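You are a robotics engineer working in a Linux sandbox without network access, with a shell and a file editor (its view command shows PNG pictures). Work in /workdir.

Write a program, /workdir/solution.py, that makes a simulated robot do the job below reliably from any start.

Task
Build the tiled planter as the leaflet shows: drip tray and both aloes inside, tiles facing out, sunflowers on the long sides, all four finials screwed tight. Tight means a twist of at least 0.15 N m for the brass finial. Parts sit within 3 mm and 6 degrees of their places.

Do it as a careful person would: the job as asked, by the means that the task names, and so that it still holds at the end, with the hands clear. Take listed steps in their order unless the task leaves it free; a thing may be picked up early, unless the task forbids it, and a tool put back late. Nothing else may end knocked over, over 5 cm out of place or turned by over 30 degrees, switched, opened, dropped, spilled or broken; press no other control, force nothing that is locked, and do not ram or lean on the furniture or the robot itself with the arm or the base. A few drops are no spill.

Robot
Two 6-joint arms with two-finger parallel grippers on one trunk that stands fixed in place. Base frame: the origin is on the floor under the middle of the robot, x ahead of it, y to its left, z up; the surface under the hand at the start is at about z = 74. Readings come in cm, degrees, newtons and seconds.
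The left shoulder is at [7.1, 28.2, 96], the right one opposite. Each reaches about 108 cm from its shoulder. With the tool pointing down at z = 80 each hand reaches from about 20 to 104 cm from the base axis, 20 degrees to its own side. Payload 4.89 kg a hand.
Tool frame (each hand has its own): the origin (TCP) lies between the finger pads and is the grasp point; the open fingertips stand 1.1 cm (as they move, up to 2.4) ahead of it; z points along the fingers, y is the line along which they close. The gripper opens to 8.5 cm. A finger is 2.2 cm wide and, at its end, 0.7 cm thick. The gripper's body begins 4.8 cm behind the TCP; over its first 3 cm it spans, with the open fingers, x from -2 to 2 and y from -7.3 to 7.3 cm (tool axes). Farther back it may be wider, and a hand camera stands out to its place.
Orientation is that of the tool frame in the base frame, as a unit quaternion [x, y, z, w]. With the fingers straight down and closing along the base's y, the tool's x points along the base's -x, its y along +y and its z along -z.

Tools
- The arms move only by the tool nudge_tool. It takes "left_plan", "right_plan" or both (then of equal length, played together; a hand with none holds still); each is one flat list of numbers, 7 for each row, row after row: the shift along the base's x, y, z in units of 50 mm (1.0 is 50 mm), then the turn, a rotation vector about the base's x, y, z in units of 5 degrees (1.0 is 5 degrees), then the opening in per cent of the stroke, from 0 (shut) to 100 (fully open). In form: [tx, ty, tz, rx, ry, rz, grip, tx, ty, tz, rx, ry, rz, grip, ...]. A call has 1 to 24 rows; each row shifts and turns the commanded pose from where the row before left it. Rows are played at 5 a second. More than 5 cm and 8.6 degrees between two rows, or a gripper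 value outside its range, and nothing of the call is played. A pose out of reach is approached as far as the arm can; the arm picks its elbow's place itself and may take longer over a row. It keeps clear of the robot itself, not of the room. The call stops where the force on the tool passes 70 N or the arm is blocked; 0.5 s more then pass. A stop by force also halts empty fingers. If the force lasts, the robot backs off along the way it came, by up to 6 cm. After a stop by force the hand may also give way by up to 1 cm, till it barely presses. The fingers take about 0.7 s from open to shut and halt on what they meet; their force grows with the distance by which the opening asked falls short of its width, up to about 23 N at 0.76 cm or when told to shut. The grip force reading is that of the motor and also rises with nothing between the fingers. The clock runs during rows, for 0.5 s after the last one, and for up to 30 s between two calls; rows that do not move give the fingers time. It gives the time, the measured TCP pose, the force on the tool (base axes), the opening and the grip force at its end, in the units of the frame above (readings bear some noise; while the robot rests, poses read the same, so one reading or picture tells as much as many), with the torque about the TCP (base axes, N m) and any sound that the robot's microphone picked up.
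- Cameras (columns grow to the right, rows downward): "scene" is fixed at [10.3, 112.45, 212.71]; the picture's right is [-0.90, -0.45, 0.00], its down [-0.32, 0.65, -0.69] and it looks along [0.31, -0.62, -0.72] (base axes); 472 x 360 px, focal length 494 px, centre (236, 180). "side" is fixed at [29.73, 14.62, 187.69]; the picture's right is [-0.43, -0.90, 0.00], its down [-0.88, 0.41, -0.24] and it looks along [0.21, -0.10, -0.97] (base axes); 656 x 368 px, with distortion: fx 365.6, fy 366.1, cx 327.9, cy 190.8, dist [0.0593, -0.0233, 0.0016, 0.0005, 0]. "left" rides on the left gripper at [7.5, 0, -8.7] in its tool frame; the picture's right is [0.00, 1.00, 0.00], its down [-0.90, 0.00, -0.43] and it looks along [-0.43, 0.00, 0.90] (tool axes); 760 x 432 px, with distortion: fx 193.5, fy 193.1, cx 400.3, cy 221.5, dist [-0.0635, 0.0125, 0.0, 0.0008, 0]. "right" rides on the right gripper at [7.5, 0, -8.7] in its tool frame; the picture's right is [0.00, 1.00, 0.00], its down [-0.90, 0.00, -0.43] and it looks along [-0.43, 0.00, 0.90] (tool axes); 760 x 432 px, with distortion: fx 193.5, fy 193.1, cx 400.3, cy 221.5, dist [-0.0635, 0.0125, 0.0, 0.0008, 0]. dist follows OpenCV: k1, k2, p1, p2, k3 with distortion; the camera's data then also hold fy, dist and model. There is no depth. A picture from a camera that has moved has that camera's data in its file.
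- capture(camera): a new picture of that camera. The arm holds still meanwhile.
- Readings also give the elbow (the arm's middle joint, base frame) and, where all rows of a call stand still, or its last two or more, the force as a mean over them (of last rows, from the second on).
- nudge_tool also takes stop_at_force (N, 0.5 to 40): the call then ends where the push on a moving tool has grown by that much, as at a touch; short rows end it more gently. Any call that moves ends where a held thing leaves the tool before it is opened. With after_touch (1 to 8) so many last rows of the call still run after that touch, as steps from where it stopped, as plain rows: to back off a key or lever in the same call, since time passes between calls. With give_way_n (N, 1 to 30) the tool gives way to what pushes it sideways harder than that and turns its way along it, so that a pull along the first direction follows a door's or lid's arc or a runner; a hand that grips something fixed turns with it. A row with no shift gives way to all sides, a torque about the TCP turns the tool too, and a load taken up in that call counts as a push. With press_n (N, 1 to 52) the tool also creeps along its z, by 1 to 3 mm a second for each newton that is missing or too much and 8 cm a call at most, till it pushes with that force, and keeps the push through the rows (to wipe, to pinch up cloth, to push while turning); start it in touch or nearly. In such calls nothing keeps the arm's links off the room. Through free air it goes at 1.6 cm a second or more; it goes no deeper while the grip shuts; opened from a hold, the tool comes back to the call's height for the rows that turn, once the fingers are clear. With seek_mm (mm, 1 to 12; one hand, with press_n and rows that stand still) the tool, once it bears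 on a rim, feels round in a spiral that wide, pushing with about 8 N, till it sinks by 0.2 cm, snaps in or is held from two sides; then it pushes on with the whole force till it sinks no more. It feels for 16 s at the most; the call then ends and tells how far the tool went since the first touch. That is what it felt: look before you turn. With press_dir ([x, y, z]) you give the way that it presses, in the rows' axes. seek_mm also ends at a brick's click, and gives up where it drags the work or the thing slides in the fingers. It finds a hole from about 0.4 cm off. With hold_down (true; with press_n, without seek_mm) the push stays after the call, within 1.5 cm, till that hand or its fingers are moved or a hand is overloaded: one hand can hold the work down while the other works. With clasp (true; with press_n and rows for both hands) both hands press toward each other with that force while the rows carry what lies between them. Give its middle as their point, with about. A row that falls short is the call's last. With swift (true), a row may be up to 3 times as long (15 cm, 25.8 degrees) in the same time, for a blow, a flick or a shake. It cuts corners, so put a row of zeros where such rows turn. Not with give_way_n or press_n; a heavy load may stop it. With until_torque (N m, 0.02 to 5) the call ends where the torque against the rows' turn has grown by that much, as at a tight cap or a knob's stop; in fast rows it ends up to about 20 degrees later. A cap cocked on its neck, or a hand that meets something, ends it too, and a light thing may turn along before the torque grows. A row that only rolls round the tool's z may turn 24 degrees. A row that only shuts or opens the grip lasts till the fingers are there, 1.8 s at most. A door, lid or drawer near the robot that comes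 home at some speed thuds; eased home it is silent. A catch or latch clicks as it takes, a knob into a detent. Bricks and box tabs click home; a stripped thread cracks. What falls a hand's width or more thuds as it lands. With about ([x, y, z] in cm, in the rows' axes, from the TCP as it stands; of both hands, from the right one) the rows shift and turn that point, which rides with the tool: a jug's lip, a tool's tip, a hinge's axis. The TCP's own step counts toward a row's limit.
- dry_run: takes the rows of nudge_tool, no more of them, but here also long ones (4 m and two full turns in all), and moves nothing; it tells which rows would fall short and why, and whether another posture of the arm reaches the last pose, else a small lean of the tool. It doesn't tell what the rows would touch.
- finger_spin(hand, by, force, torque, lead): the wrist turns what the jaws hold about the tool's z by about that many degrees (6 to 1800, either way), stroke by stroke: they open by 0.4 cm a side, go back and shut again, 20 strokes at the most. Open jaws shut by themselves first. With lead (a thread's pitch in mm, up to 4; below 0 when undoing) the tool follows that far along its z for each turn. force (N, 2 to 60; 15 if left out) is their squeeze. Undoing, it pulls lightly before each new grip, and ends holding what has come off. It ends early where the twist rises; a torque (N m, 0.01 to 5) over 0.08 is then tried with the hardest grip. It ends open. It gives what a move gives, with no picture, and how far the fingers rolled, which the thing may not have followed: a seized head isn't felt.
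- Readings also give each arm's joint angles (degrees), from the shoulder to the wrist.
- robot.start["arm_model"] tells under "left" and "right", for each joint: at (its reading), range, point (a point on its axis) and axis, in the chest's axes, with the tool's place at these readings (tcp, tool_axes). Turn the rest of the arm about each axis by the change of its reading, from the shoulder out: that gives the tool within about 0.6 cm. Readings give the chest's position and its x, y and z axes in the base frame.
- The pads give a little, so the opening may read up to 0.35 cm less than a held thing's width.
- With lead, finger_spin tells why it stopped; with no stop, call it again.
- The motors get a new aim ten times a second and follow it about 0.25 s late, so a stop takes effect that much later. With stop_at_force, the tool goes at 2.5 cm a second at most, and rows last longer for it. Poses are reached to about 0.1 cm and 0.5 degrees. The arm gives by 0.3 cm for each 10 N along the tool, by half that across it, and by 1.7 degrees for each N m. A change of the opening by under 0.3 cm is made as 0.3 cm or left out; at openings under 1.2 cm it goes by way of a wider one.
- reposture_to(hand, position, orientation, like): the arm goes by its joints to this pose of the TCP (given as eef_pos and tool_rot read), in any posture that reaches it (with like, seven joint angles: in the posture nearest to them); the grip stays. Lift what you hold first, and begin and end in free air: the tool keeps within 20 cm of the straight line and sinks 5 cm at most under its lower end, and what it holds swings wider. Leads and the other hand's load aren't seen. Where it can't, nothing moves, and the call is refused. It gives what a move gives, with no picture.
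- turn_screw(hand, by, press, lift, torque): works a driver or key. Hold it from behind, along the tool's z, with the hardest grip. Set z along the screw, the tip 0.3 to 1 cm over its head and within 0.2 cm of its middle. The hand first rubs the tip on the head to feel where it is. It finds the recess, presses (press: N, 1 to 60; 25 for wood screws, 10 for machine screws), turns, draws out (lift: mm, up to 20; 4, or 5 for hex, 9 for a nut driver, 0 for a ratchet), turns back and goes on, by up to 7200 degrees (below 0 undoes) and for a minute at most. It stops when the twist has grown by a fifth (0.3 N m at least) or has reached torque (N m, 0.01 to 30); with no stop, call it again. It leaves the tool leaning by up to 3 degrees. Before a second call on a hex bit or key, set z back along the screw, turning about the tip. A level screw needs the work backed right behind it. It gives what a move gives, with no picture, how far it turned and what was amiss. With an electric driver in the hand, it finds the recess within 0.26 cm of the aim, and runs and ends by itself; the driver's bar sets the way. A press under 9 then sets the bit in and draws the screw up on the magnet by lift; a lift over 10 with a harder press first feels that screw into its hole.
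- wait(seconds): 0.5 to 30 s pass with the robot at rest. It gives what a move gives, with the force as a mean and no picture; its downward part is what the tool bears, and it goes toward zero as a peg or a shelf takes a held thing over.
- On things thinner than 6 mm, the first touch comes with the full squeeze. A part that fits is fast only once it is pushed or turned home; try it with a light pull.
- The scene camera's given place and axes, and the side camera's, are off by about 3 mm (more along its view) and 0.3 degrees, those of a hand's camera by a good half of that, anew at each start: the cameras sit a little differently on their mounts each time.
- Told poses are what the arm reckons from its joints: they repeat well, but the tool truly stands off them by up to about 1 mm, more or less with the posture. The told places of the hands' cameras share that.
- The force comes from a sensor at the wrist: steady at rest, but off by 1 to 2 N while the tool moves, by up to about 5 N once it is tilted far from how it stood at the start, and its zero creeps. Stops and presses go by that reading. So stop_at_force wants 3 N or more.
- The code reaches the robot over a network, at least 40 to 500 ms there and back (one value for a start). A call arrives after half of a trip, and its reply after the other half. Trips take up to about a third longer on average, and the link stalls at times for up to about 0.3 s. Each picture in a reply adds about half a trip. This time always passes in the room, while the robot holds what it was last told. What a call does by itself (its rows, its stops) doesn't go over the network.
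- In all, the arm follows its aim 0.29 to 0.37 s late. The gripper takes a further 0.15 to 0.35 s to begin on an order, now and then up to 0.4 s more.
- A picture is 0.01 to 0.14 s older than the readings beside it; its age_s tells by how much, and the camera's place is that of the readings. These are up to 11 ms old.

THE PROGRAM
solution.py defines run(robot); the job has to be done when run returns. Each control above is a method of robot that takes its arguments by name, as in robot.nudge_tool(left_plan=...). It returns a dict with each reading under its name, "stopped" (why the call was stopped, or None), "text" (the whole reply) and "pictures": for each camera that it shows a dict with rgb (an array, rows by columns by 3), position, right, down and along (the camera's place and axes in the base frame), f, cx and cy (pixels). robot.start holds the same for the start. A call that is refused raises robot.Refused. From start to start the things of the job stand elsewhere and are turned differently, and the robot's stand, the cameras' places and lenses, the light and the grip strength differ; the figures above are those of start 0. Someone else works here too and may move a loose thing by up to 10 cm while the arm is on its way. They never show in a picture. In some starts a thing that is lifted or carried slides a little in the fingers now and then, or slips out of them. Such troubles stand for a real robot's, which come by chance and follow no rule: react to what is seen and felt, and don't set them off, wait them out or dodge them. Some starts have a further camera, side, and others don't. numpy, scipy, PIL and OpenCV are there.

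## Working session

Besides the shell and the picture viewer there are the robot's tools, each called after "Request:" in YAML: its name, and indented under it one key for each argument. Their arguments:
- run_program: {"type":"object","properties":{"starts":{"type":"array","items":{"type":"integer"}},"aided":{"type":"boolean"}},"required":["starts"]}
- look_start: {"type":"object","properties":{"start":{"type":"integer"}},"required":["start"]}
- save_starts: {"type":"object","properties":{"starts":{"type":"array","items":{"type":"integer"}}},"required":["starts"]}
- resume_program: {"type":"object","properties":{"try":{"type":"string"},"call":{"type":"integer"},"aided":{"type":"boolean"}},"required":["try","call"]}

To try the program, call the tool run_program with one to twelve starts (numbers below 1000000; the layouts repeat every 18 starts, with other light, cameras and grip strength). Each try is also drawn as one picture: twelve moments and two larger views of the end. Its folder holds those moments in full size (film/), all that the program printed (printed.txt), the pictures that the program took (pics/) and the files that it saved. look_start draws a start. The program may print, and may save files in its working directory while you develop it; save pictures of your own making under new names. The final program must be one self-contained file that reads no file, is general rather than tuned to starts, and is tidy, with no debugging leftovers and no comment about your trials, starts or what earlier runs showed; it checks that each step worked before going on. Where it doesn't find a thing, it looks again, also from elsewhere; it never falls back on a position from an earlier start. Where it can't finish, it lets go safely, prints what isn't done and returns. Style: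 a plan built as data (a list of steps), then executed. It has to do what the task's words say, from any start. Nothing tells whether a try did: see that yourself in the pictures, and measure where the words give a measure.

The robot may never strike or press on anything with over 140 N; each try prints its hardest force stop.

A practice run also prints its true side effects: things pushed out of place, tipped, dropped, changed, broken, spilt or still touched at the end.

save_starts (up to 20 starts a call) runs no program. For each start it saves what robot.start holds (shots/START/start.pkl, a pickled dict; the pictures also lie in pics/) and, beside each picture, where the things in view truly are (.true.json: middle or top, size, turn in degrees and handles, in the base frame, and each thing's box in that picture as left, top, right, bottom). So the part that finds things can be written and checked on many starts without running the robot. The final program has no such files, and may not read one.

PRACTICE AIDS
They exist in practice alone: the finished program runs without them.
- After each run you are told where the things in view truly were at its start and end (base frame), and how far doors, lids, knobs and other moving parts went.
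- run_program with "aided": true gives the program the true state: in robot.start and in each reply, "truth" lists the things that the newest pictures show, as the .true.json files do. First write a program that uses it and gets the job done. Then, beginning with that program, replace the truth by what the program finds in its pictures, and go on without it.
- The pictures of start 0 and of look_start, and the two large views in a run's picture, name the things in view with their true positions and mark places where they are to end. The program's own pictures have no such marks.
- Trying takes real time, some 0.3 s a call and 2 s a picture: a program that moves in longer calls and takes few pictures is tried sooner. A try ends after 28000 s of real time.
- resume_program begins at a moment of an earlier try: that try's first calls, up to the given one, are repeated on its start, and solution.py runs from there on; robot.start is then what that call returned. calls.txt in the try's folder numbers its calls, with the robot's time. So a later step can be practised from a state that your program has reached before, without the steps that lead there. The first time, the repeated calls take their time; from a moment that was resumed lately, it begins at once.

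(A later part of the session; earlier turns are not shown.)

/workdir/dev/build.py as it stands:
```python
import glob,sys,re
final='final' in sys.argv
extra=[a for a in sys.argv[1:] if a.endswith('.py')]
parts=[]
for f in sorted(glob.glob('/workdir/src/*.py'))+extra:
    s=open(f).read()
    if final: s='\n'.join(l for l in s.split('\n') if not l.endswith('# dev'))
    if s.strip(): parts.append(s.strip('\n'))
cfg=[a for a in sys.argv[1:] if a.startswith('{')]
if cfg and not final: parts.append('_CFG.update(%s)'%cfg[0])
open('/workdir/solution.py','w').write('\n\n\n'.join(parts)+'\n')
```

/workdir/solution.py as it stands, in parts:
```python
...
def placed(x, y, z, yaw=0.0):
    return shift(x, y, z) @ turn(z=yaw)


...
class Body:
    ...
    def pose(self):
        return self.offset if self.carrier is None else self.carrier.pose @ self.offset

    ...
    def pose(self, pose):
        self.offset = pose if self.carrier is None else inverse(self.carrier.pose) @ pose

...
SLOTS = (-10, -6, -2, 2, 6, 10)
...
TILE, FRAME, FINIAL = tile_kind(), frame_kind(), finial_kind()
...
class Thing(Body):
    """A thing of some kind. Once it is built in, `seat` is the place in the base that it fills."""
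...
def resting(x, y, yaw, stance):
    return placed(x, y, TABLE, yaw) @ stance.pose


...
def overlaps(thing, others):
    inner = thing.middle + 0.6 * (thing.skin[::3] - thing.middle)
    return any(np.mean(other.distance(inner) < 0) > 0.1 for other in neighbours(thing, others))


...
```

```bash
cd /workdir; cat src/35_finding*
```

```text
# ---------------------------------------------------------------------------------------------
# Finding things on the table
# ---------------------------------------------------------------------------------------------

# Ranges of brightness, redness and yellowness, relative to the table's wood.
COLOURS = {
    "wood": [((-0.8, 0.4), (-0.14, 0.2), (-0.14, 0.14))],
    "walnut": [((-3, -0.4), (-0.3, 0.14), (-0.4, 0.04))],
    "cream": [((0.2, 3), (-0.33, -0.07), (-0.29, -0.05))],
    "zinc": [((-0.7, 0.7), (-0.6, -0.28), (-0.6, -0.26))],
    "paper": [((0.1, 3), (-0.5, -0.18), (-0.5, -0.22))],
    "plant": [((-1.2, 0.4), (0.26, 2), (-0.1, 0.3)), ((-1.5, 0.3), (-2, -0.46), (-0.13, 0.25))],
    "brass": [((-1.2, 1.5), (-0.3, 0.3), (0.12, 2))],
    "sunflower": [((-1.5, 0.5), (-2, -0.36), (-0.17, 2)), ((-1.5, 1), (-2, 0.2), (0.17, 2))],
    "daisy": [((-1.5, 0.5), (-1.0, -0.05), (-2, -0.36))],
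}
MOTIFS = {"sunflower": 4, "daisy": 2}
CELL = 0.3

# Grades for the share of a shape's edges that are found in the pictures.
FAINT_FIT, FAIR_FIT, SURE_FIT, GOOD_FIT = 0.33, 0.4, 0.5, 0.62


def likeness(tints, colour):
    """From 0 to 1: how well tints match a colour."""
    softness = np.float32([0.2, 0.08, 0.08])
    return np.max([np.clip(0.5 + np.minimum(tints - low, high - tints) / softness, 0, 1).min(-1)
                   for low, high in (np.float32(ranges).T for ranges in COLOURS[colour])], axis=0)


def edge_field(images):
    """Edges as complex numbers: the doubled direction, with a length that saturates at 1."""
    slopes = [cv2.Sobel(image, cv2.CV_32F, 0, 1) + 1j * cv2.Sobel(image, cv2.CV_32F, 1, 0)
              for image in images]
    return sum(slope ** 2 for slope in slopes) / (sum(abs(slope) ** 2 for slope in slopes) + 0.08)


def resting(x, y, yaw, stance):
    return placed(x, y, TABLE, yaw) @ stance.pose


def guesses(kind, stances, x, y, yaw):
    return [Thing(kind, resting(x, y, yaw + stance.period * k / stance.starts, stance))
            for stance in stances for k in range(stance.starts)]


def overlaps(thing, others):
    inner = thing.middle + 0.6 * (thing.skin[::3] - thing.middle)
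    return any(np.mean(other.distance(inner) < 0) > 0.1 for other in neighbours(thing, others))


def best_views(body, views, count):
    def worth(view):
        shown = view.shows(view.project(body.skin[::7])).mean()
        return shown ** 2 / np.linalg.norm(view.eye - body.middle)
    return [view for view in sorted(views, key=worth, reverse=True)[:count] if worth(view) > 0]


def neighbours(body, bodies):
    reach = body.shape.radius + 14
    return [other for other in bodies if other is not body
            and np.linalg.norm(other.middle - body.middle) < reach + other.shape.radius]


def stance_of(thing):
    """The stance that a thing is nearest to."""
    ups = (thing.pose @ np.array(thing.kind.turns))[:, 2, :3]
    return max(thing.kind.stances or BASE.stances,
               key=lambda stance: abs(ups @ stance.pose[2, :3]).max())


def resting_freedom(body, spread, sway=0.0):
    """The freedom of a thing on the table; `sway` allows for errors in height and tilt."""
    twist = min(np.degrees(spread / np.linalg.norm(np.ptp(body.corners, axis=0)[:2])) * 2.5, 20)
    if not stance_of(body).period:
        twist = 0
    return Freedom([body], "pose", [spread, spread, sway, 2 * sway, 2 * sway, twist],
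                   shift(*body.middle))


def search_grid(freedom):
    """Steps to try along a freedom's first two axes."""
    steps = np.linspace(-1.5, 1.5, 9)
    return np.pad(lattice(steps, steps), ((0, 0), (0, freedom.size - 2)))


def fit_resting(body, views, others, spread, reach):
    freedom = resting_freedom(body, spread)
    return Fit([(body, view) for view in views], [freedom], neighbours(body, others), reach,
               search_grid(freedom))


def best_guess(trials, views, others, spread=0.4, reach=(6, 3, 2)):
    scores = [fit_resting(thing, views, others, spread, reach).score for thing in trials]
    return max(scores), trials[np.argmax(scores)]


def rack_under(tiles):
    """The rack lies under the row of tiles, across them."""
    middles = np.array([tile.middle for tile in tiles])
    along = np.linalg.svd(middles[:, :2] - middles[:, :2].mean(0))[2][0]
    ends = middles[[np.argmin(middles[:, :2] @ along), np.argmax(middles[:, :2] @ along)]]
    return Thing(RACK, placed(*ends.mean(0)[:2], TABLE, np.degrees(np.arctan2(*along[::-1]))))


def paint_shares(pose, views, others):
    """For the face of a tile that looks along the pose's -y: the share of each motif's colours,
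    and how well the face is seen (0 to 1)."""
    face = lattice(np.linspace(-3.2, 3.2, 15), [-TILE_HALF_DEPTH], np.linspace(0.6, 7.0, 15))
    points = apply(pose, face)
    shares, total = np.zeros(len(MOTIFS)), 0.0
    for view in views:
        pixels, sight = view.project(points), view.eye - points
        facing = unit(sight) @ -pose[:3, 1]
        shown = view.shows(pixels) & (facing > 0.25)
        for other in others:
            shown[shown] = ~other.hides(points[shown], view.eye, -0.1)
        weights = (facing * 400 / np.sum(sight ** 2, 1))[shown]
        tints = view.tints(pixels[shown])
        shares += [weights @ likeness(tints, motif) for motif in MOTIFS]
        total += weights.sum()
    return shares / (total + 3), total / (total + 3)


def read_motif(tile, views, others):
    """Names a tile's flower if it shows, and turns its pose so that -y is the painted face."""
    poses = tile.pose, tile.pose @ turn(z=180)
    shares = np.array([paint_shares(pose, views, neighbours(tile, others))[0] for pose in poses])
    side, motif = np.unravel_index(shares.argmax(), shares.shape)
    note(f"   motif {shares.round(2).tolist()}", 2)  # dev
    if shares.max() > 0.15 + np.sort(shares, axis=None)[-2]:
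        tile.motif, tile.pose = list(MOTIFS)[motif], poses[side]


class Board:
    """A part of the table as seen from above, pieced together from several views."""

    def __init__(self, views, xs, ys):
        self.views = views
        self.xs, self.ys = np.arange(*xs, CELL), np.arange(*ys, CELL)
        self.size = len(self.xs), len(self.ys)

    def masks(self, known):
        return [view.screened | view.cover(known) for view in self.views]

    def layer(self, height, cue, masks):
        """The mean over the views of a cue at a height, and the views' total weight."""
        points = lattice(self.xs, self.ys, [TABLE + height]).astype(np.float32)
        total, weights = 0.0, 0.0
        for view, mask in zip(self.views, masks):
            sight = view.eye - points
            steep = sight[:, 2] / np.linalg.norm(sight, axis=1)
            near = steep > 0.38
            pixels = np.full((len(points), 2), -9.0)
            pixels[near] = view.project(points[near])
            weight = (view.shows(pixels, mask) * steep ** 2).reshape(self.size)
            tints = view.tints(pixels).reshape(*self.size, 3)
            if cue == "edges":
                weight = cv2.erode(weight, np.ones((3, 3)))
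                total = total + weight * edge_field(cv2.split(tints))
            else:
                total = total + weight * likeness(tints, cue)
            weights = weights + weight
        return total / (weights + 0.1), weights

    @staticmethod
    def stencil(kind, stance, height, yaw):
        """What the cue should look like around the thing's place, at one height."""
        count = int((kind.shape.radius + 3) / CELL)
        steps = np.arange(-count, count + 1) * CELL
        points = apply(inverse(turn(z=yaw) @ stance.pose), lattice(steps, steps, [height]))
        inside = (kind.shape.distance(points) < 0).reshape(len(steps), -1).astype(np.float32)
        if stance.cue == "edges":
            field = edge_field([cv2.GaussianBlur(inside, (0, 0), 0.7)])
            return field / abs(field).sum()
        around = cv2.dilate(inside, np.ones((9, 9))) - cv2.dilate(inside, np.ones((3, 3)))
        return inside / inside.sum() - 0.6 * around / around.sum()

    def peaks(self, kind, stance, masks, tabletop):
        """The likeliest places of a kind in a stance, as (evidence, x, y, yaw)."""
        layers = [self.layer(height, stance.cue, masks)[0] for height in stance.heights]
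        margin = int((kind.shape.radius + 3) / CELL)
        padded = [fft.next_fast_len(n + margin) for n in self.size]
        spectra = [fft.fft2(layer.astype(np.complex64), padded) for layer in layers]
        pitch = min(15, 40 / kind.shape.radius + 1.5)
        yaws = np.arange(0, stance.period, pitch) if stance.period and stance.starts == 1 else [0]
        best, best_yaw = np.full(self.size, -1.0), np.zeros(self.size)
        for yaw in yaws:
            stencils = [self.stencil(kind, stance, height, yaw) for height in stance.heights]
            product = sum(spectrum * fft.fft2(stencil, padded).conj()
                          for spectrum, stencil in zip(spectra, stencils))
            score = np.roll(fft.ifft2(product).real, margin, (0, 1))[:self.size[0], :self.size[1]]
            best_yaw[score > best] = yaw
            best = np.maximum(best, score)
        best /= len(layers)
        best[tabletop.room(lattice(self.xs, self.ys)).reshape(self.size) == 0] = 0
        apart = max(11, 2 * int(np.ptp(kind.shape.corners[:, :2], axis=0).min() / CELL * 0.8) + 1)
        i, j = np.nonzero((best == ndimage.maximum_filter(best, min(apart, 31))) & (best > 0.1))
        return sorted(zip(best[i, j], self.xs[i], self.ys[j], best_yaw[i, j]), reverse=True)

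    def find(self, kind, count, known, stances, tabletop, least):
        """Up to `count` things of a kind that aren't among the known ones, the surest first."""
        masks = self.masks(known)
        candidates = []
        for stance in stances if count else ():
            for evidence, x, y, yaw in self.peaks(kind, stance, masks, tabletop)[:count + 7]:
                trials = guesses(kind, [stance], x, y, yaw)
                score, thing = best_guess(trials, best_views(trials[0], self.views, 4), known)
                candidates.append((score + evidence / 2, score, thing))
        found = []
        for _, score, thing in sorted(candidates, key=lambda candidate: -candidate[0]):
            note(f"   {kind.name} {score:.2f} {2 * (_ - score):.2f} {thing.middle.round(1)}", 2)  # dev
            if len(found) < count and score > least and not overlaps(thing, known + found):
                found.append(thing)
        for tile in found if kind is TILE else ():
            read_motif(tile, self.views, known + found)
        return found

    def find_leaflet(self):
        """The leaflet's foot is a line with paper behind it, and wood before it and at its ends."""
        paper, wood = (np.float32(self.layer(0.0, cue, self.masks([]))[0])
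                       for cue in ("paper", "wood"))
        steps = np.arange(-90, 91) * CELL
        places = []
        for yaw in np.arange(-30, 31, 3.0):
            u, v, _ = apply(turn(z=-yaw), lattice(steps, steps, [0])).T.reshape(3, len(steps), -1)
            along = abs(v) < LEAFLET_HALF_WIDTH
            behind, before = abs(u - 1.5) < 1.5, abs(u + 1) < 1
            strips = [(paper - wood, along & behind), (wood, along & before),
                      (wood, ~along & (abs(v) < LEAFLET_HALF_WIDTH + 3) & behind)]
            score = np.prod([cv2.filter2D(image, -1, np.float32(strip / strip.sum())).clip(0)
                             for image, strip in strips], axis=0)
            i, j = np.unravel_index(score.argmax(), self.size)
            places.append((score[i, j], self.xs[i], self.ys[j], yaw))
        _, x, y, yaw = max(places)
        leaflet = Thing(LEAFLET, placed(x, y, TABLE, yaw))
        note(f"leaflet {show(leaflet.pose)} {_:.2f}", 2)  # dev
        fit = fit_resting(leaflet, self.views, [], 0.8, (8, 4, 3))
        note(f"leaflet {show(leaflet.pose)} {fit.score:.2f}", 2)  # dev
        return [leaflet] if fit.score > FAIR_FIT / 2 else []


class Tabletop:
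    """The table's top, the wall at its right end, and the clutter at its back."""

    CLUTTER_HEIGHT = 12.0

    def __init__(self, board):
        self.origin = np.array([board.xs[0], board.ys[0]])
        wood, weights = board.layer(0.0, "wood", board.masks([]))
        bare = ndimage.binary_opening((wood > 0.4) & (weights > 0.25), iterations=3)
        patches, _ = ndimage.label(bare)
        sizes = np.bincount(patches.ravel())
        rows, columns = np.nonzero((patches > 0) & (sizes[patches] > 0.1 * sizes[1:].max()))
        top = cv2.fillConvexPoly(np.zeros(board.size, np.uint8),
                                 cv2.convexHull(np.int32(np.c_[columns, rows])), 1)
        self.depth = ndimage.distance_transform_edt(np.pad(top, 1))[1:-1, 1:-1] * CELL
        self.wall = board.ys[int(np.percentile(columns, 0.2))] - 1.5
        self.back_rows = board.xs > board.xs[int(np.percentile(rows, 0.5))] + 40
        self.clutter = np.zeros(board.size, np.float32)

    def find_clutter(self, board, known):
        wood, weights = board.layer(0.0, "wood", board.masks(known))
        clutter = ndimage.binary_opening((weights > 0.25) & (wood < 0.25), iterations=4)
        clutter &= self.back_rows[:, None] & (board.ys > self.wall + 3)
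        self.clutter = np.float32(clutter * (TABLE + self.CLUTTER_HEIGHT))

    def room(self, points):
        """How far points are from the edge of the top."""
        cells = (np.moveaxis(points[..., :2], -1, 0).reshape(2, -1) - self.origin[:, None]) / CELL
        return ndimage.map_coordinates(self.depth, cells, order=0).reshape(points.shape[:-1])
```

```bash
cd /workdir; cat src/20_parts*; cat dev/ed.py; cat dev/lint.py
```

```text
# ---------------------------------------------------------------------------------------------
# The gripper, in the tool's axes
# ---------------------------------------------------------------------------------------------

STROKE = 8.53
PAD_HALF_WIDTH = 1.1
SIDES = (-1, 1)


def finger_joint(opening):
    """The y and z of the joint that carries a finger."""
    y = 5.02 - (STROKE - opening) / 2
    return y, np.sqrt(5.75 ** 2 - (y - 1.32) ** 2) - 7.75


def fingertip(opening):
    return finger_joint(opening)[1] + 4.45


@functools.lru_cache(maxsize=100)
def gripper(opening):
    (y, z), tip, gap = finger_joint(opening), fingertip(opening), opening / 2
    outer = 6.0 + 1.4 * (opening / STROKE) ** 0.6
    knuckle = [(y - 0.6, z + 0.5), (y + 0.6, z + 0.9), (y + 2.5, z - 0.2), (outer, -6.5),
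               (outer, -9.4), (0.7, -9.4), (0.7, -7.75)]
    solids = [box(span(2), span(3.5), (-9.5, -4.8), False)]
    for side in SIDES:
        solids += [box(span(PAD_HALF_WIDTH), band(side, gap, gap + 0.7), (tip - 3.75, tip), False),
                   box(span(1.2), band(side, gap + 0.6, gap + 1.3), (z, tip - 0.6), False),
                   Solid([(x, side * v, w) for x in span(2) for v, w in knuckle], False)]
    return Shape(solids)


HOUSING = Shape([turned([(3.9, -9.4), (4.6, -14), (4.6, -28)], sides=12, drawn=False),
                 box((3.0, 9.7), span(1.4), (-11.6, -8.1), False),
                 box((-5.7, -3.0), span(2), (-12.4, -8.1), False)])


# ---------------------------------------------------------------------------------------------
# The parts: origin in the middle of the foot, z up
# ---------------------------------------------------------------------------------------------

TABLE = 74.0
ROD_X, ROD_Y = 9.15, 4.573
PLATE_TOP, SILL_TOP, MIDDLE_ROD_TOP, ROD_TOP = 1.83, 2.32, 10.74, 12.3
TRAY_FLOOR, TRAY_HEIGHT = 0.37, 1.62
POST_HEIGHT, TILE_HEIGHT, FRAME_HEIGHT = 8.2, 7.6, 1.1
TILE_HALF_WIDTH, TILE_HALF_DEPTH = 3.77, 0.34
RACK_FLOOR = 0.8
LEAFLET_HALF_WIDTH = 21.1
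SLOTS = (-10, -6, -2, 2, 6, 10)
RODS = [(i * ROD_X, j * ROD_Y) for i in (-1, 0, 1) for j in SIDES]
CORNER_RODS = [(x, y) for x, y in RODS if x]

# A way to rest on the table. `cue` is what gives the part away from above at these `heights`;
# turns by `period` look alike, and the fit is started from `starts` turns within it.
Stance = namedtuple("Stance", "pose cue heights period starts", defaults=(1,))

# The tool's pose in the part's axes. A `rough` grasp serves to carry the part, not to build it in.
Grasp = namedtuple("Grasp", "pose width cost rough")

# `turns` are the poses that map the part onto itself.
Kind = namedtuple("Kind", "name shape stances turns grasps", defaults=((np.eye(4),), ()))


def pinches(point, closing, width, depths, cost=0.0, rough=False):
    """Grasps from above at a point; `depths` gives for each lean its distance ahead of the TCP."""
    grasps = []
    for lean, depth in depths.items():
        for side in SIDES:
            for tilt in {lean, -lean}:
                pose = np.eye(4)
                along = apply(turn(*closing * tilt), -UP)
                pose[:3, :3] = np.c_[np.cross(side * closing, along), side * closing, along]
                pose[:3, 3] = point - depth * along
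                grasps.append(Grasp(pose, width, cost, rough))
    return grasps


def askew(height, width, depths, yaws):
    """Rough grasps for a part that lies in a tight spot. The line along which they close is turned
    by each of `yaws` from across the part toward along it."""
    point = 0, 0, height
    return [grasp._replace(pose=about(point, turn(y=yaw) @ turn(x=90)) @ grasp.pose)
            for grasp in pinches(point, X, width, depths, cost=10, rough=True) for yaw in yaws]


def biting(bite, width, leans):
    """Depths at which the lowest corner of the pads comes `bite` below the grasped point."""
    return {lean: fingertip(width) - (bite - PAD_HALF_WIDTH * np.sin(np.radians(lean)))
            / np.cos(np.radians(lean)) for lean in leans}


def spun(count):
    return [turn(z=360 * k / count) for k in range(count)]


def base_kind():
    solids = [box(span(11.44), span(6.88), (0.55, 1.02)),
              box(span(10.67), span(6.1), (PLATE_TOP - 0.3, PLATE_TOP)),
              box(span(10.4), span(5.8), (0.0, PLATE_TOP - 0.3), False)]
    sill = PLATE_TOP, SILL_TOP
    for j in SIDES:
        solids += [box(span(3.25, i * ROD_X / 2), span(0.93, j * ROD_Y), sill) for i in SIDES]
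        solids += [box(span(0.93, j * ROD_X), span(3.25), sill)]
    solids += [turned([(0.26, PLATE_TOP), (0.26, ROD_TOP if x else MIDDLE_ROD_TOP)], x, y, 12)
               for x, y in RODS]
    grasps = [grasp for j in SIDES for grasp in pinches(
        (0, j * ROD_Y, 9.0), Y, 0.52, dict.fromkeys((0, 12, 24), 0.5))]
    return Kind("base", Shape(solids), [Stance(np.eye(4), "edges", (0.9, 1.8, 2.2), 180)],
                grasps=grasps)


def tray_kind():
    solids = [box(span(7.9), band(k, 2.98, 3.21), (0, TRAY_HEIGHT)) for k in SIDES]
    solids += [box(band(k, 7.67, 7.9), span(2.98), (0, TRAY_HEIGHT)) for k in SIDES]
    solids += [box(span(0.16, k * x), span(2.98), (0.15, 1.4)) for k in SIDES for x in (2.03, 7.14)]
    solids += [box(span(0.18), span(1.46), (0.15, 3.4)),
               box(span(7.67), span(2.98), (0, TRAY_FLOOR), False)]
    return Kind("tray", Shape(solids), [Stance(np.eye(4), "zinc", (0.3,), 180)], spun(2),
                pinches((0, 0, 2.4), X, 0.41, biting(1.1, 0.41, (0, 12, 24))))


def aloe_kind():
    shape = Shape([turned([(2.0, 0), (2.58, 5.45)]), turned([(2.8, 5.45), (2.8, 6.65)]),
                   turned([(2.15, 6.65), (2.15, 9.8), (1.2, 11.7), (0.4, 12.85)], 0, 0, 12, False)],
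                  [(ring(2.28, 6.65), UP)])
    lying = shift(-3.5, 0, 2.0) @ turn(y=82.5)
    grasps = pinches((0, 0, 5.9), X, 5.6, {31: 1.4, 38: 1.4, 48: 1.2})
    grasps += pinches((0, 0, 5.9), X, 5.6, {82: 0.9, 107: 0.9}, cost=4, rough=True)
    return Kind("aloe", shape, [Stance(np.eye(4), "plant", (1.0, 3.5, 6.0), 0),
                                Stance(lying, "plant", (2.6,), 360)], spun(24), grasps)


def post_kind():
    tall = 0, POST_HEIGHT
    solids = [box(span(0.72), span(0.72), tall)]
    solids += [box(band(i, 0.44, 1.18), band(j, 0.44, 1.18), tall) for i in SIDES for j in SIDES]
    shape = Shape(solids, [(ring(0.467, POST_HEIGHT, sides=4), UP)])
    flip = about((0, 0, POST_HEIGHT / 2), turn(x=180))
    lying = shift(-POST_HEIGHT / 2, 0, 1.18) @ turn(y=90)
    grasps = pinches((0, 0, 7.0), X, 2.4, biting(1.0, 2.4, (0, 12, 24, 34)))
    grasps += pinches((0, 0, 6.0), X, 2.4, {45: 2.1}, cost=2)
    grasps += pinches((0, 0, POST_HEIGHT / 2), X, 2.4, {90: 1.5}, cost=2)
    grasps += askew(7.1, 2.4, biting(0.8, 2.4, (0, 25)), (0,))
    grasps += askew(POST_HEIGHT / 2, POST_HEIGHT, biting(0.8, POST_HEIGHT, (0, 25)), (90,))
    return Kind("post", shape, [Stance(np.eye(4), "walnut", (1.5, 4.0, 6.5), 90, 3),
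                                Stance(lying, "walnut", (1.5,), 180)],
                spun(4) + [flip @ pose for pose in spun(4)], grasps)


# Pinches at a post's top that turn it square; those off its middle keep clear of the tiles.
SQUARING = [grasp for y in (-1.7, 0, 1.7) for grasp in pinches(
    (0, y, POST_HEIGHT), X, 2.4, biting(0.9, 2.4, (0, 12, 24)), cost=4 * abs(y))]


def tile_kind():
    """The painted face looks along -y."""
    shape = Shape([box(span(TILE_HALF_WIDTH), span(TILE_HALF_DEPTH), (0, TILE_HEIGHT))])
    lying = shift(0, -TILE_HEIGHT / 2, TILE_HALF_DEPTH) @ turn(x=-90)
    width = 2 * TILE_HALF_WIDTH
    grasps = pinches((0, 0, 6.35), X, width, dict.fromkeys((0, 12, 24), fingertip(width)))
    grasps += pinches((0, 0, 6.0), X, width, {45: 2.35}, cost=3, rough=True)
    grasps += pinches((0, 0, 7.2), Y, 0.68, biting(0.85, 0.68, (0, 10, 20)), cost=1, rough=True)
    for height in (TILE_HEIGHT / 2, 5.8):
        grasps += askew(height, width, biting(0.22, width, (0, 20)), (0,))
    return Kind("tile", shape, [Stance(shift(z=RACK_FLOOR), "cream", (8.3,), 180),
                                Stance(lying, "edges", (0.6,), 90)],
                [about((0, 0, TILE_HEIGHT / 2), turn(y=90 * k)) for k in range(4)], grasps)


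def frame_kind():
    tall = 0, FRAME_HEIGHT
    solids = [box(span(10.54), band(k, 3.3, 5.83), tall) for k in SIDES]
    solids += [box(xs, span(3.3), tall) for xs in (span(1.1), (8.03, 10.24), (-10.24, -8.03))]
    shape = Shape(solids, [(ring(0.32, FRAME_HEIGHT, x, y, 12), UP) for x, y in RODS])
    grasps = pinches((0, 0, 0.6), X, 2.2, biting(0.4, 2.2, (0, 12, 22)))
    for y in (-1.7, 1.7):
        grasps += pinches((0, y, 0.6), X, 2.2, biting(0.4, 2.2, (17, 23, 28)), cost=1)
    return Kind("frame", shape, [Stance(np.eye(4), "edges", (1.0,), 180)], spun(2), grasps)


COLLAR = 1.05


def finial_kind():
    shape = Shape([turned([(0.98, 0), (0.98, 0.22)], sides=16),
                   turned([(0.7, 0.22), (0.7, 0.56)], sides=8, drawn=False),
                   turned([(1.24, 0.56), (1.24, 1.55)], sides=16),
                   turned([(1.1, 1.55), (0.97, 2.3), (0.48, 2.95), (0.08, 3.13)], sides=16)])
    lying = shift(-1.4, 0, 1.225) @ turn(y=90)
    tipped = turn(y=110) @ shift(z=-1.4)
    tipped = raised(tipped, -apply(tipped, shape.corners)[:, 2].min())
    grasps = pinches((0, 0, COLLAR), X, 2.48, {0: 1.55, 35: 2.08, 45: 2.08, 55: 2.08})
    grasps += pinches((0, 0, COLLAR), X, 2.48, {70: 1.8, 90: 1.5, 110: 1.8}, cost=1)
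    grasps += askew(1.5, 3.1, biting(0.9, 3.1, (0, 30)), (45, 90, 135))
    stances = [Stance(lying, "brass", (1.2,), 360, 10), Stance(np.eye(4), "brass", (1.2,), 0),
               Stance(tipped, "brass", (1.2,), 360, 10)]
    return Kind("finial", shape, stances, spun(12), grasps)


def rack_kind():
    solids = [box(span(12), span(3.46), (0, RACK_FLOOR))]
    solids += [box(span(0.295, x + k * 0.725), span(3.46), (RACK_FLOOR, 2.6))
               for x in SLOTS for k in SIDES]
    return Kind("rack", Shape(solids), [Stance(np.eye(4), "edges", (0.7, 2.5), 180)])


def leaflet_kind():
    page = np.array([(0, -1, 0), (0, 1, 0), (14.8, 1, 26.4), (14.8, -1, 26.4)])
    page[:, 1] *= LEAFLET_HALF_WIDTH
    wedge = Solid(np.vstack([page, page * (1, 1, 0)]), drawn=False)
    return Kind("leaflet", Shape([wedge], [(page, unit([-26.4, 0, 14.8]))]), [])


BASE, TRAY, ALOE, POST = base_kind(), tray_kind(), aloe_kind(), post_kind()
TILE, FRAME, FINIAL = tile_kind(), frame_kind(), finial_kind()
RACK, LEAFLET = rack_kind(), leaflet_kind()

# The parts and their numbers, the most conspicuous first.
INVENTORY = [(BASE, 1), (TRAY, 1), (ALOE, 2), (TILE, 6), (POST, 6), (FRAME, 1), (FINIAL, 4)]


class Thing(Body):
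    """A thing of some kind. Once it is built in, `seat` is the place in the base that it fills."""

    def __init__(self, kind, pose):
        super().__init__(kind.shape, pose)
        self.kind = kind
        self.motif = None
        self.seat = None
        self.lost, self.misplaced = False, False
        self.failures, self.last_hold = [], None

    @property
    def name(self):
        return f"{self.motif} {self.kind.name}" if self.motif else self.kind.name


def sub(f,a,b,cnt=1):
    f='/workdir/src/'+f; s=open(f).read(); assert s.count(a)>=1,(f,a); open(f,'w').write(s.replace(a,b,cnt))
def between(f,a,b,new):
    f='/workdir/src/'+f; s=open(f).read(); i=s.index(a); j=s.index(b,i) if b else len(s); open(f,'w').write(s[:i]+new+s[j:])
import ast,collections,subprocess,shutil,sys
src=open(sys.argv[1] if len(sys.argv)>1 else '/workdir/solution.py').read(); t=ast.parse(src)
loads=collections.Counter(); defs=[]
for n in ast.walk(t):
    if isinstance(n,ast.Name) and isinstance(n.ctx,ast.Load): loads[n.id]+=1
    elif isinstance(n,ast.Attribute) and isinstance(n.ctx,ast.Load): loads[n.attr]+=1
    elif isinstance(n,ast.Attribute): defs.append((n.attr,n.lineno))
    elif isinstance(n,(ast.FunctionDef,ast.ClassDef)): defs.append((n.name,n.lineno))
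    elif isinstance(n,ast.alias): defs.append((n.asname or n.name,0))
for n in t.body:
    if isinstance(n,ast.Assign): defs+=[(x.id,n.lineno) for x in ast.walk(n) if isinstance(x,ast.Name) and isinstance(x.ctx,ast.Store) and x.id.isupper()]
print('unused',sorted({d for d in defs if not loads[d[0]] and not d[0].startswith('__')}))
import builtins
glob={d[0] for d in defs}|{x.id for n in t.body if isinstance(n,ast.Assign) for x in ast.walk(n) if isinstance(x,ast.Name) and isinstance(x.ctx,ast.Store)}|set(dir(builtins))
def fns(b):
    for n in b:
        if isinstance(n,ast.FunctionDef): yield n
        elif isinstance(n,ast.ClassDef): yield from fns(n.body)
for f in fns(t.body):
    st={x.id for x in ast.walk(f) if isinstance(x,ast.Name) and isinstance(x.ctx,ast.Store)}|{a.arg for a in ast.walk(f) if isinstance(a,ast.arg)}|{h.name for h in ast.walk(f) if isinstance(h,ast.ExceptHandler)}
    ld={x.id for x in ast.walk(f) if isinstance(x,ast.Name) and isinstance(x.ctx,ast.Load)}
    if st-ld-{'_','self',None}: print('unused local',f.name,st-ld-{'_','self',None})
    if ld-st-glob: print('undefined',f.name,ld-st-glob)
L=src.split('\n'); print(len(L),'lines; >100:',sum(len(l)>100 for l in L),'>104:')
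for i,l in enumerate(L,1):
    if len(l)>100: print(i,l)
```

```bash
cd /workdir; cat src/40_arm*; cat dev/lg.sh dev/ev.sh; cat dev/er.py
```

```text
# ---------------------------------------------------------------------------------------------
# The arms
# ---------------------------------------------------------------------------------------------

# The lengths of an arm's links, and the limits of its reach and of its wrist's roll.
UPPER_ARM, FOREARM, WRIST_OFFSET, WRIST, HAND = 42.5, 39.2, 13.33, 10.0, 24.2
MAX_STRETCH, MAX_ROLL = 80.7, 168.0
LINK_RADIUS = 6.0
DOWN = turn(y=180)
ROW_SHIFT, ROW_TURN, ROWS_PER_CALL = 3.5, 8.0, 24

# The forces, in N, at which a gentle and a firm move stop.
TOUCH, PUSH = 3.5, 8.0


class Setback(Exception):
    """A step has gone wrong in a way that a new attempt may mend."""


TROUBLES = Setback, ArithmeticError, LookupError, ValueError


def pointing(x, y, z, yaw=0.0):
    """A tool pose with the fingers down. At a yaw of 0 the camera is on the robot's side."""
    return placed(x, y, z, yaw) @ DOWN


def lean_of(poses):
    return angle_between(poses[..., :3, 2], -UP)


def yaw_and_tilt(pose):
    """Splits a tool's attitude into a turn about the vertical and one about the tool's x and y."""
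    below = -pose[2, :3]
    tilt = unit(np.cross(below, UP)) * angle_between(below, UP)
    return yaw_of(pose @ turn(*-tilt) @ DOWN), tilt


class Posture:
    """How an arm stands, elbow up, for each of some tool poses."""

    def __init__(self, shoulder, poses):
        poses = np.reshape(poses, (-1, 4, 4))
        along = poses[:, :3, 2]
        wrist = poses[:, :3, 3] - HAND * along - shoulder
        aside = np.arcsin(np.minimum(WRIST_OFFSET / np.hypot(*wrist.T[:2]), 1))
        heading = np.arctan2(wrist[:, 1], wrist[:, 0]) + np.sign(shoulder[1]) * aside
        self.ahead = np.c_[np.cos(heading), np.sin(heading), 0 * heading]
        axis = unit(np.cross(along, np.cross(UP, self.ahead)))
        pivot = wrist - WRIST * axis
        far, high = np.sum(pivot * self.ahead, 1), pivot[:, 2]
        self.stretch = np.hypot(far, high)
        bend = (UPPER_ARM ** 2 + self.stretch ** 2 - FOREARM ** 2) / (2 * UPPER_ARM * self.stretch)
        rise = np.arctan2(high, far) + np.arccos(np.clip(bend, -1, 1))
        elbow = UPPER_ARM * (np.cos(rise)[:, None] * self.ahead + np.sin(rise)[:, None] * UP)
        cuff = far[:, None] * self.ahead + high[:, None] * UP
        self.roll = np.degrees(np.arctan2(np.sum(np.cross(axis, poses[:, :3, 0]) * along, 1),
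                                          -np.sum(axis * poses[:, :3, 0], 1)))
        joints = wrist - 3 * along, wrist, pivot + 5 * axis, pivot, cuff, elbow
        self.links = shoulder + np.concatenate(
            [np.linspace(a, b, 4, axis=1) for a, b in zip(joints, joints[1:])], axis=1)
        self.possible = ((self.stretch < MAX_STRETCH) & (abs(self.roll) < MAX_ROLL)
                         & (pivot[:, 0] > 18))


class Link:
    """The line to the robot, with its latest readings."""

    def __init__(self, robot):
        self.robot, self.readings = robot, robot.start

    def call(self, control, **arguments):
        try:
            reply = getattr(self.robot, control)(**arguments)
        except self.robot.Refused as refusal:
            raise Setback(f"the robot refused a call ({refusal})") from None
        _STATE["calls"] += 1  # dev
        _STATE["truth"] = reply.get("truth") or _STATE.get("truth")  # dev
        self.readings = {**self.readings, **reply}
        return reply


class Arm:
    """One arm. `aim` is the pose last commanded, and `mount` corrects its camera's told pose."""

    def __init__(self, link, name):
        self.link, self.name = link, name
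        start = link.readings
        self.shoulder = np.add(start["chest position"], start["arm_model"][name]["point"][0])
        self.side = np.sign(self.shoulder[1])
        self.aim, self.grip = self.pose, self.opening
        self.home = pointing(46, 40 * self.side + 3, 108)
        self.mount = np.eye(4)
        self.load, self.grasp = None, None

    def reading(self, name):
        return np.array(self.link.readings[f"{self.name}_{name}"])

    @property
    def pose(self):
        pose = shift(*self.reading("eef_pos"))
        pose[:3, :3] = Rotation.from_quat(self.reading("tool_rot")).as_matrix()
        return pose

    @property
    def opening(self):
        return float(np.clip(self.reading("opening"), 0, STROKE))

    @property
    def fingers(self):
        return Body(gripper(round(self.opening, 1)), self.pose)

    def posture(self, poses):
        return Posture(self.shoulder, poses)

    def slack(self, points):
        """How much farther out than the points the hand could stand with its fingers down."""
        way = points - self.shoulder
        far = np.sqrt(np.maximum(MAX_STRETCH ** 2 - (way[..., 2] + HAND) ** 2, 0))
        return np.hypot(far + WRIST, WRIST_OFFSET) - np.linalg.norm(way[..., :2], axis=-1)

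    def path(self, start, goal, step=ROW_SHIFT):
        """Poses from start to goal. The tilt changes evenly, so a load isn't tipped on the way."""
        (yaw, tilt), (end_yaw, end_tilt) = yaw_and_tilt(start), yaw_and_tilt(goal)
        roll = np.diff(self.posture([start, goal]).roll)[0]
        swing = roll + wrap(end_yaw - yaw - roll)
        way = goal[:3, 3] - start[:3, 3]
        turning = np.hypot(swing, np.linalg.norm(end_tilt - tilt))
        count = 1 + int(max(np.linalg.norm(way) / step, turning / (0.85 * ROW_TURN)))
        return np.array([placed(*start[:3, 3] + share * way, yaw + share * swing) @ DOWN
                         @ turn(*tilt + share * (end_tilt - tilt))
                         for share in np.linspace(0, 1, count + 1)])

    def command(self, control, **arguments):
        """Runs a control, and returns why it was stopped, if it was."""
        stopped = self.link.call(control, **arguments)["stopped"]
        error = inverse(self.aim) @ self.pose
        error = np.r_[error[:3, 3], rotation_vector(error)]
        close = np.linalg.norm(error[:3]) < 0.25 and np.linalg.norm(error[3:]) < 0.8
        plain = control == "nudge_tool" and "press_n" not in arguments
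        self.aim = nudged(self.aim, 0.35 * error) if close and plain and not stopped else self.pose
        if control == "finger_spin":
            self.grip = self.opening
        note(f"    {self.name} {control[:5]} {[k[:5] for k in arguments if 'plan' not in k]} t{self.link.readings['time']} {show(self.pose)} o{self.opening} F{self.reading('ft_force').tolist()} M{self.reading('moment').tolist()} {(stopped or '').split(';')[0][:110]} {[x for x in self.link.readings['text'].split(chr(10)) if not x.startswith(('left_', 'right_', 'chest', 'time', 'stop', 'left j', 'right j'))] or ''} {_dev_truth(self.load) if self.load else ''}", 3)  # dev
        return stopped

    def play(self, poses, **options):
        """Runs through poses and rests for a row; returns why it was stopped, if it was."""
        goal, poses = poses[-1], [*poses, poses[-1]]
        while poses:
            rows = []
            while poses and len(rows) < 7 * ROWS_PER_CALL:
                way = poses[0][:3, 3] - self.aim[:3, 3]
                twist = rotation_vector(poses[0] @ inverse(self.aim))
                excess = max(np.linalg.norm(way) / (1.3 * ROW_SHIFT),
                             np.linalg.norm(twist) / ROW_TURN)
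                if excess > 1:
                    way, twist = way / np.ceil(excess), twist / np.ceil(excess)
                else:
                    poses.pop(0)
                rows += [*way / 5, *twist / 5, 100 * self.grip / STROKE]
                place = self.aim[:3, 3] + way
                self.aim = turn(*twist) @ self.aim
                self.aim[:3, 3] = place
            stopped = self.command("nudge_tool", **{f"{self.name}_plan": list(map(float, rows))},
                                   **options)
            if stopped:
                return stopped
        off, turned_by = distances(goal, self.pose)
        return "it fell short of its aim" if off > 0.6 or turned_by > 2.5 else None

    def glide(self, goal, step=ROW_SHIFT, **options):
        return self.play(self.path(self.aim, goal, step)[1:], **options)

    def settle(self, goal):
        """Goes to a pose close by, and takes up what is left of the way."""
        for _ in range(3):
            error = inverse(goal) @ self.pose
            if np.hypot(*error[:2, 3]) < 0.045 and np.linalg.norm(rotation_vector(error)) < 0.25:
                return
            if self.glide(goal, 0.5, stop_at_force=TOUCH):
                raise Setback(f"the {self.name} hand met something")

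    def lower(self, goal, careful, force):
        """Goes down till it touches, slowly over the last `careful` cm; returns the height left."""
        slow = raised(goal, min(careful, max(self.aim[2, 3] - goal[2, 3], 0)))
        self.play([*self.path(self.aim, slow, 0.5)[1:], *self.path(slow, goal, 0.15)[1:]],
                  stop_at_force=force)
        return self.pose[2, 3] - goal[2, 3]

    def set_grip(self, opening):
        self.grip = min(opening, STROKE)
        self.play([self.aim])

    def picture(self):
        _STATE["pics"] += 1  # dev
        return self.link.call("capture", camera=self.name)["pictures"][self.name]
#!/bin/sh
# lg.sh run [from] [to] : compact log without commands and search candidates
grep -v '^\[[0-9]* c[0-9]* p[0-9]*\]    ' /workdir/runs/$1/log.txt | sed -e 's/; the commanded pose is now the measured one//; s/doubt \[[^]]*\]//; s/^\[[0-9]* c\([0-9]*\) p[0-9]*\]/\1/; s/, /,/g; s/support [0-9]* //; s/-0\.0\([],]\)/0\1/g; s/\([[,]\)0\.0\([],]\)/\10\2/g; s/\([[,]\)0\.0\([],]\)/\10\2/g' | cut -c1-${W:-170} | sed -n "${2:-1},${3:-400}p"
#!/bin/sh
# ev.sh run pattern before after : compact log around the n-th match
W=${W:-190} /workdir/dev/lg.sh $1 1 5000 | grep -B${3:-8} -A${4:-3} -m${5:-1} "$2"
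import sys,glob,pickle,numpy as np
RX,RY=9.15,4.573
S={'tray':[(0,0)],'aloe':[(-4.6,0),(4.6,0)],'post':[(i*RX,j*RY) for i in(-1,0,1) for j in(-1,1)],'tile':[(i*RX/2,j*RY) for i in(-1,1) for j in(-1,1)]+[(-RX,0),(RX,0)]}
A={k:[] for k in S}
def frame(t):
    # base frame from base + posts (averages out the rounding)
    b=[o for o in t if 'base' in o['name']][0]; c=np.array(b['centre'][:2]); a=np.radians(b['yaw'])
    P=np.array([o['centre'][:2] for o in t if 'post' in o['name']]+[c])
    for _ in range(2):
        R=np.array([[np.cos(a),np.sin(a)],[-np.sin(a),np.cos(a)]]); L=(P-c)@R.T; Q=np.array(S['post']+[(0,0)]); Q=Q[np.linalg.norm(L[:,None]-Q,axis=2).argmin(1)]
        a+=np.sum(Q[:,0]*(L-L.mean(0))[:,1]-Q[:,1]*(L-L.mean(0))[:,0])/np.sum((Q-Q.mean(0))**2); c=c+(L-Q).mean(0)@R
    return c,a,R
for pat in sys.argv[1:]:
  for d in sorted(glob.glob('/workdir/runs/%s*'%pat)):
    best=None
    for f in sorted(glob.glob(d+'/step*.pkl'))[::-1]:
        t=[o for o in pickle.load(open(f,'rb'))['truth'] or [] if isinstance(o,dict)]
        if int(f[-6:-4])>=13 and any('base' in o['name'] for o in t) and (best is None or len(t)>len(best)): best=t
    if not best: continue
    c,a,R=frame(best); row={k:[] for k in S}
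    for o in best:
        k=o['name'].split()[-1]
        if k in S:
            l=R@(np.array(o['centre'][:2])-c); e=min((l-s for s in S[k]),key=np.linalg.norm)
            if np.linalg.norm(e)<1.5: row[k].append((*e,(o['yaw']-np.degrees(a)+45)%90-45)); A[k].append(row[k][-1])
    f=lambda k:' '.join('(%+.2f %+.2f)'%r[:2] for r in row[k])
    m=lambda k:'%d max %.2f %.0f°'%(len(row[k]),max([np.hypot(*r[:2]) for r in row[k]],default=0),max([abs(r[2]) for r in row[k]],default=0))
    print(d.split('/')[-1],'tray',f('tray'),'aloe',f('aloe'),'post',m('post'),'tile',m('tile'))
for k,v in A.items(): v=np.array(v); print(k,'mean',v[:,:2].mean(0).round(3),'rms',np.sqrt((v[:,:2]**2).mean(0)).round(3),'max',np.hypot(*v.T[:2]).max().round(2))
```

```bash
cd /workdir; export OMP_NUM_THREADS=1 OPENBLAS_NUM_THREADS=1; python3 dev/build.py final; python3 - <<'E'
import solution as S, numpy as np
rack=S.Thing(S.RACK,S.placed(60,0,74,0))
for x in S.SLOTS[:3]:
    t=S.Thing(S.TILE,rack.pose@S.placed(x,0,S.RACK_FLOOR,90))
    print('upright',S.overlaps(t,[rack]))
for x,y,yaw in ((0,0,0),(2,1,0),(5,3,20),(0,5,0),(0,7.3,0),(15.9,0,0),(13,0,0)):
    t=S.Thing(S.TILE,S.resting(60+x,y,yaw,S.TILE.stances[1]))
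    print('lying',x,y,S.overlaps(t,[rack]))
E
```

```text
upright False
upright False
upright False
lying 0 0 True
lying 2 1 True
lying 5 3 True
lying 0 5 True
lying 0 7.3 False
lying 15.9 0 False
lying 13 0 True
```

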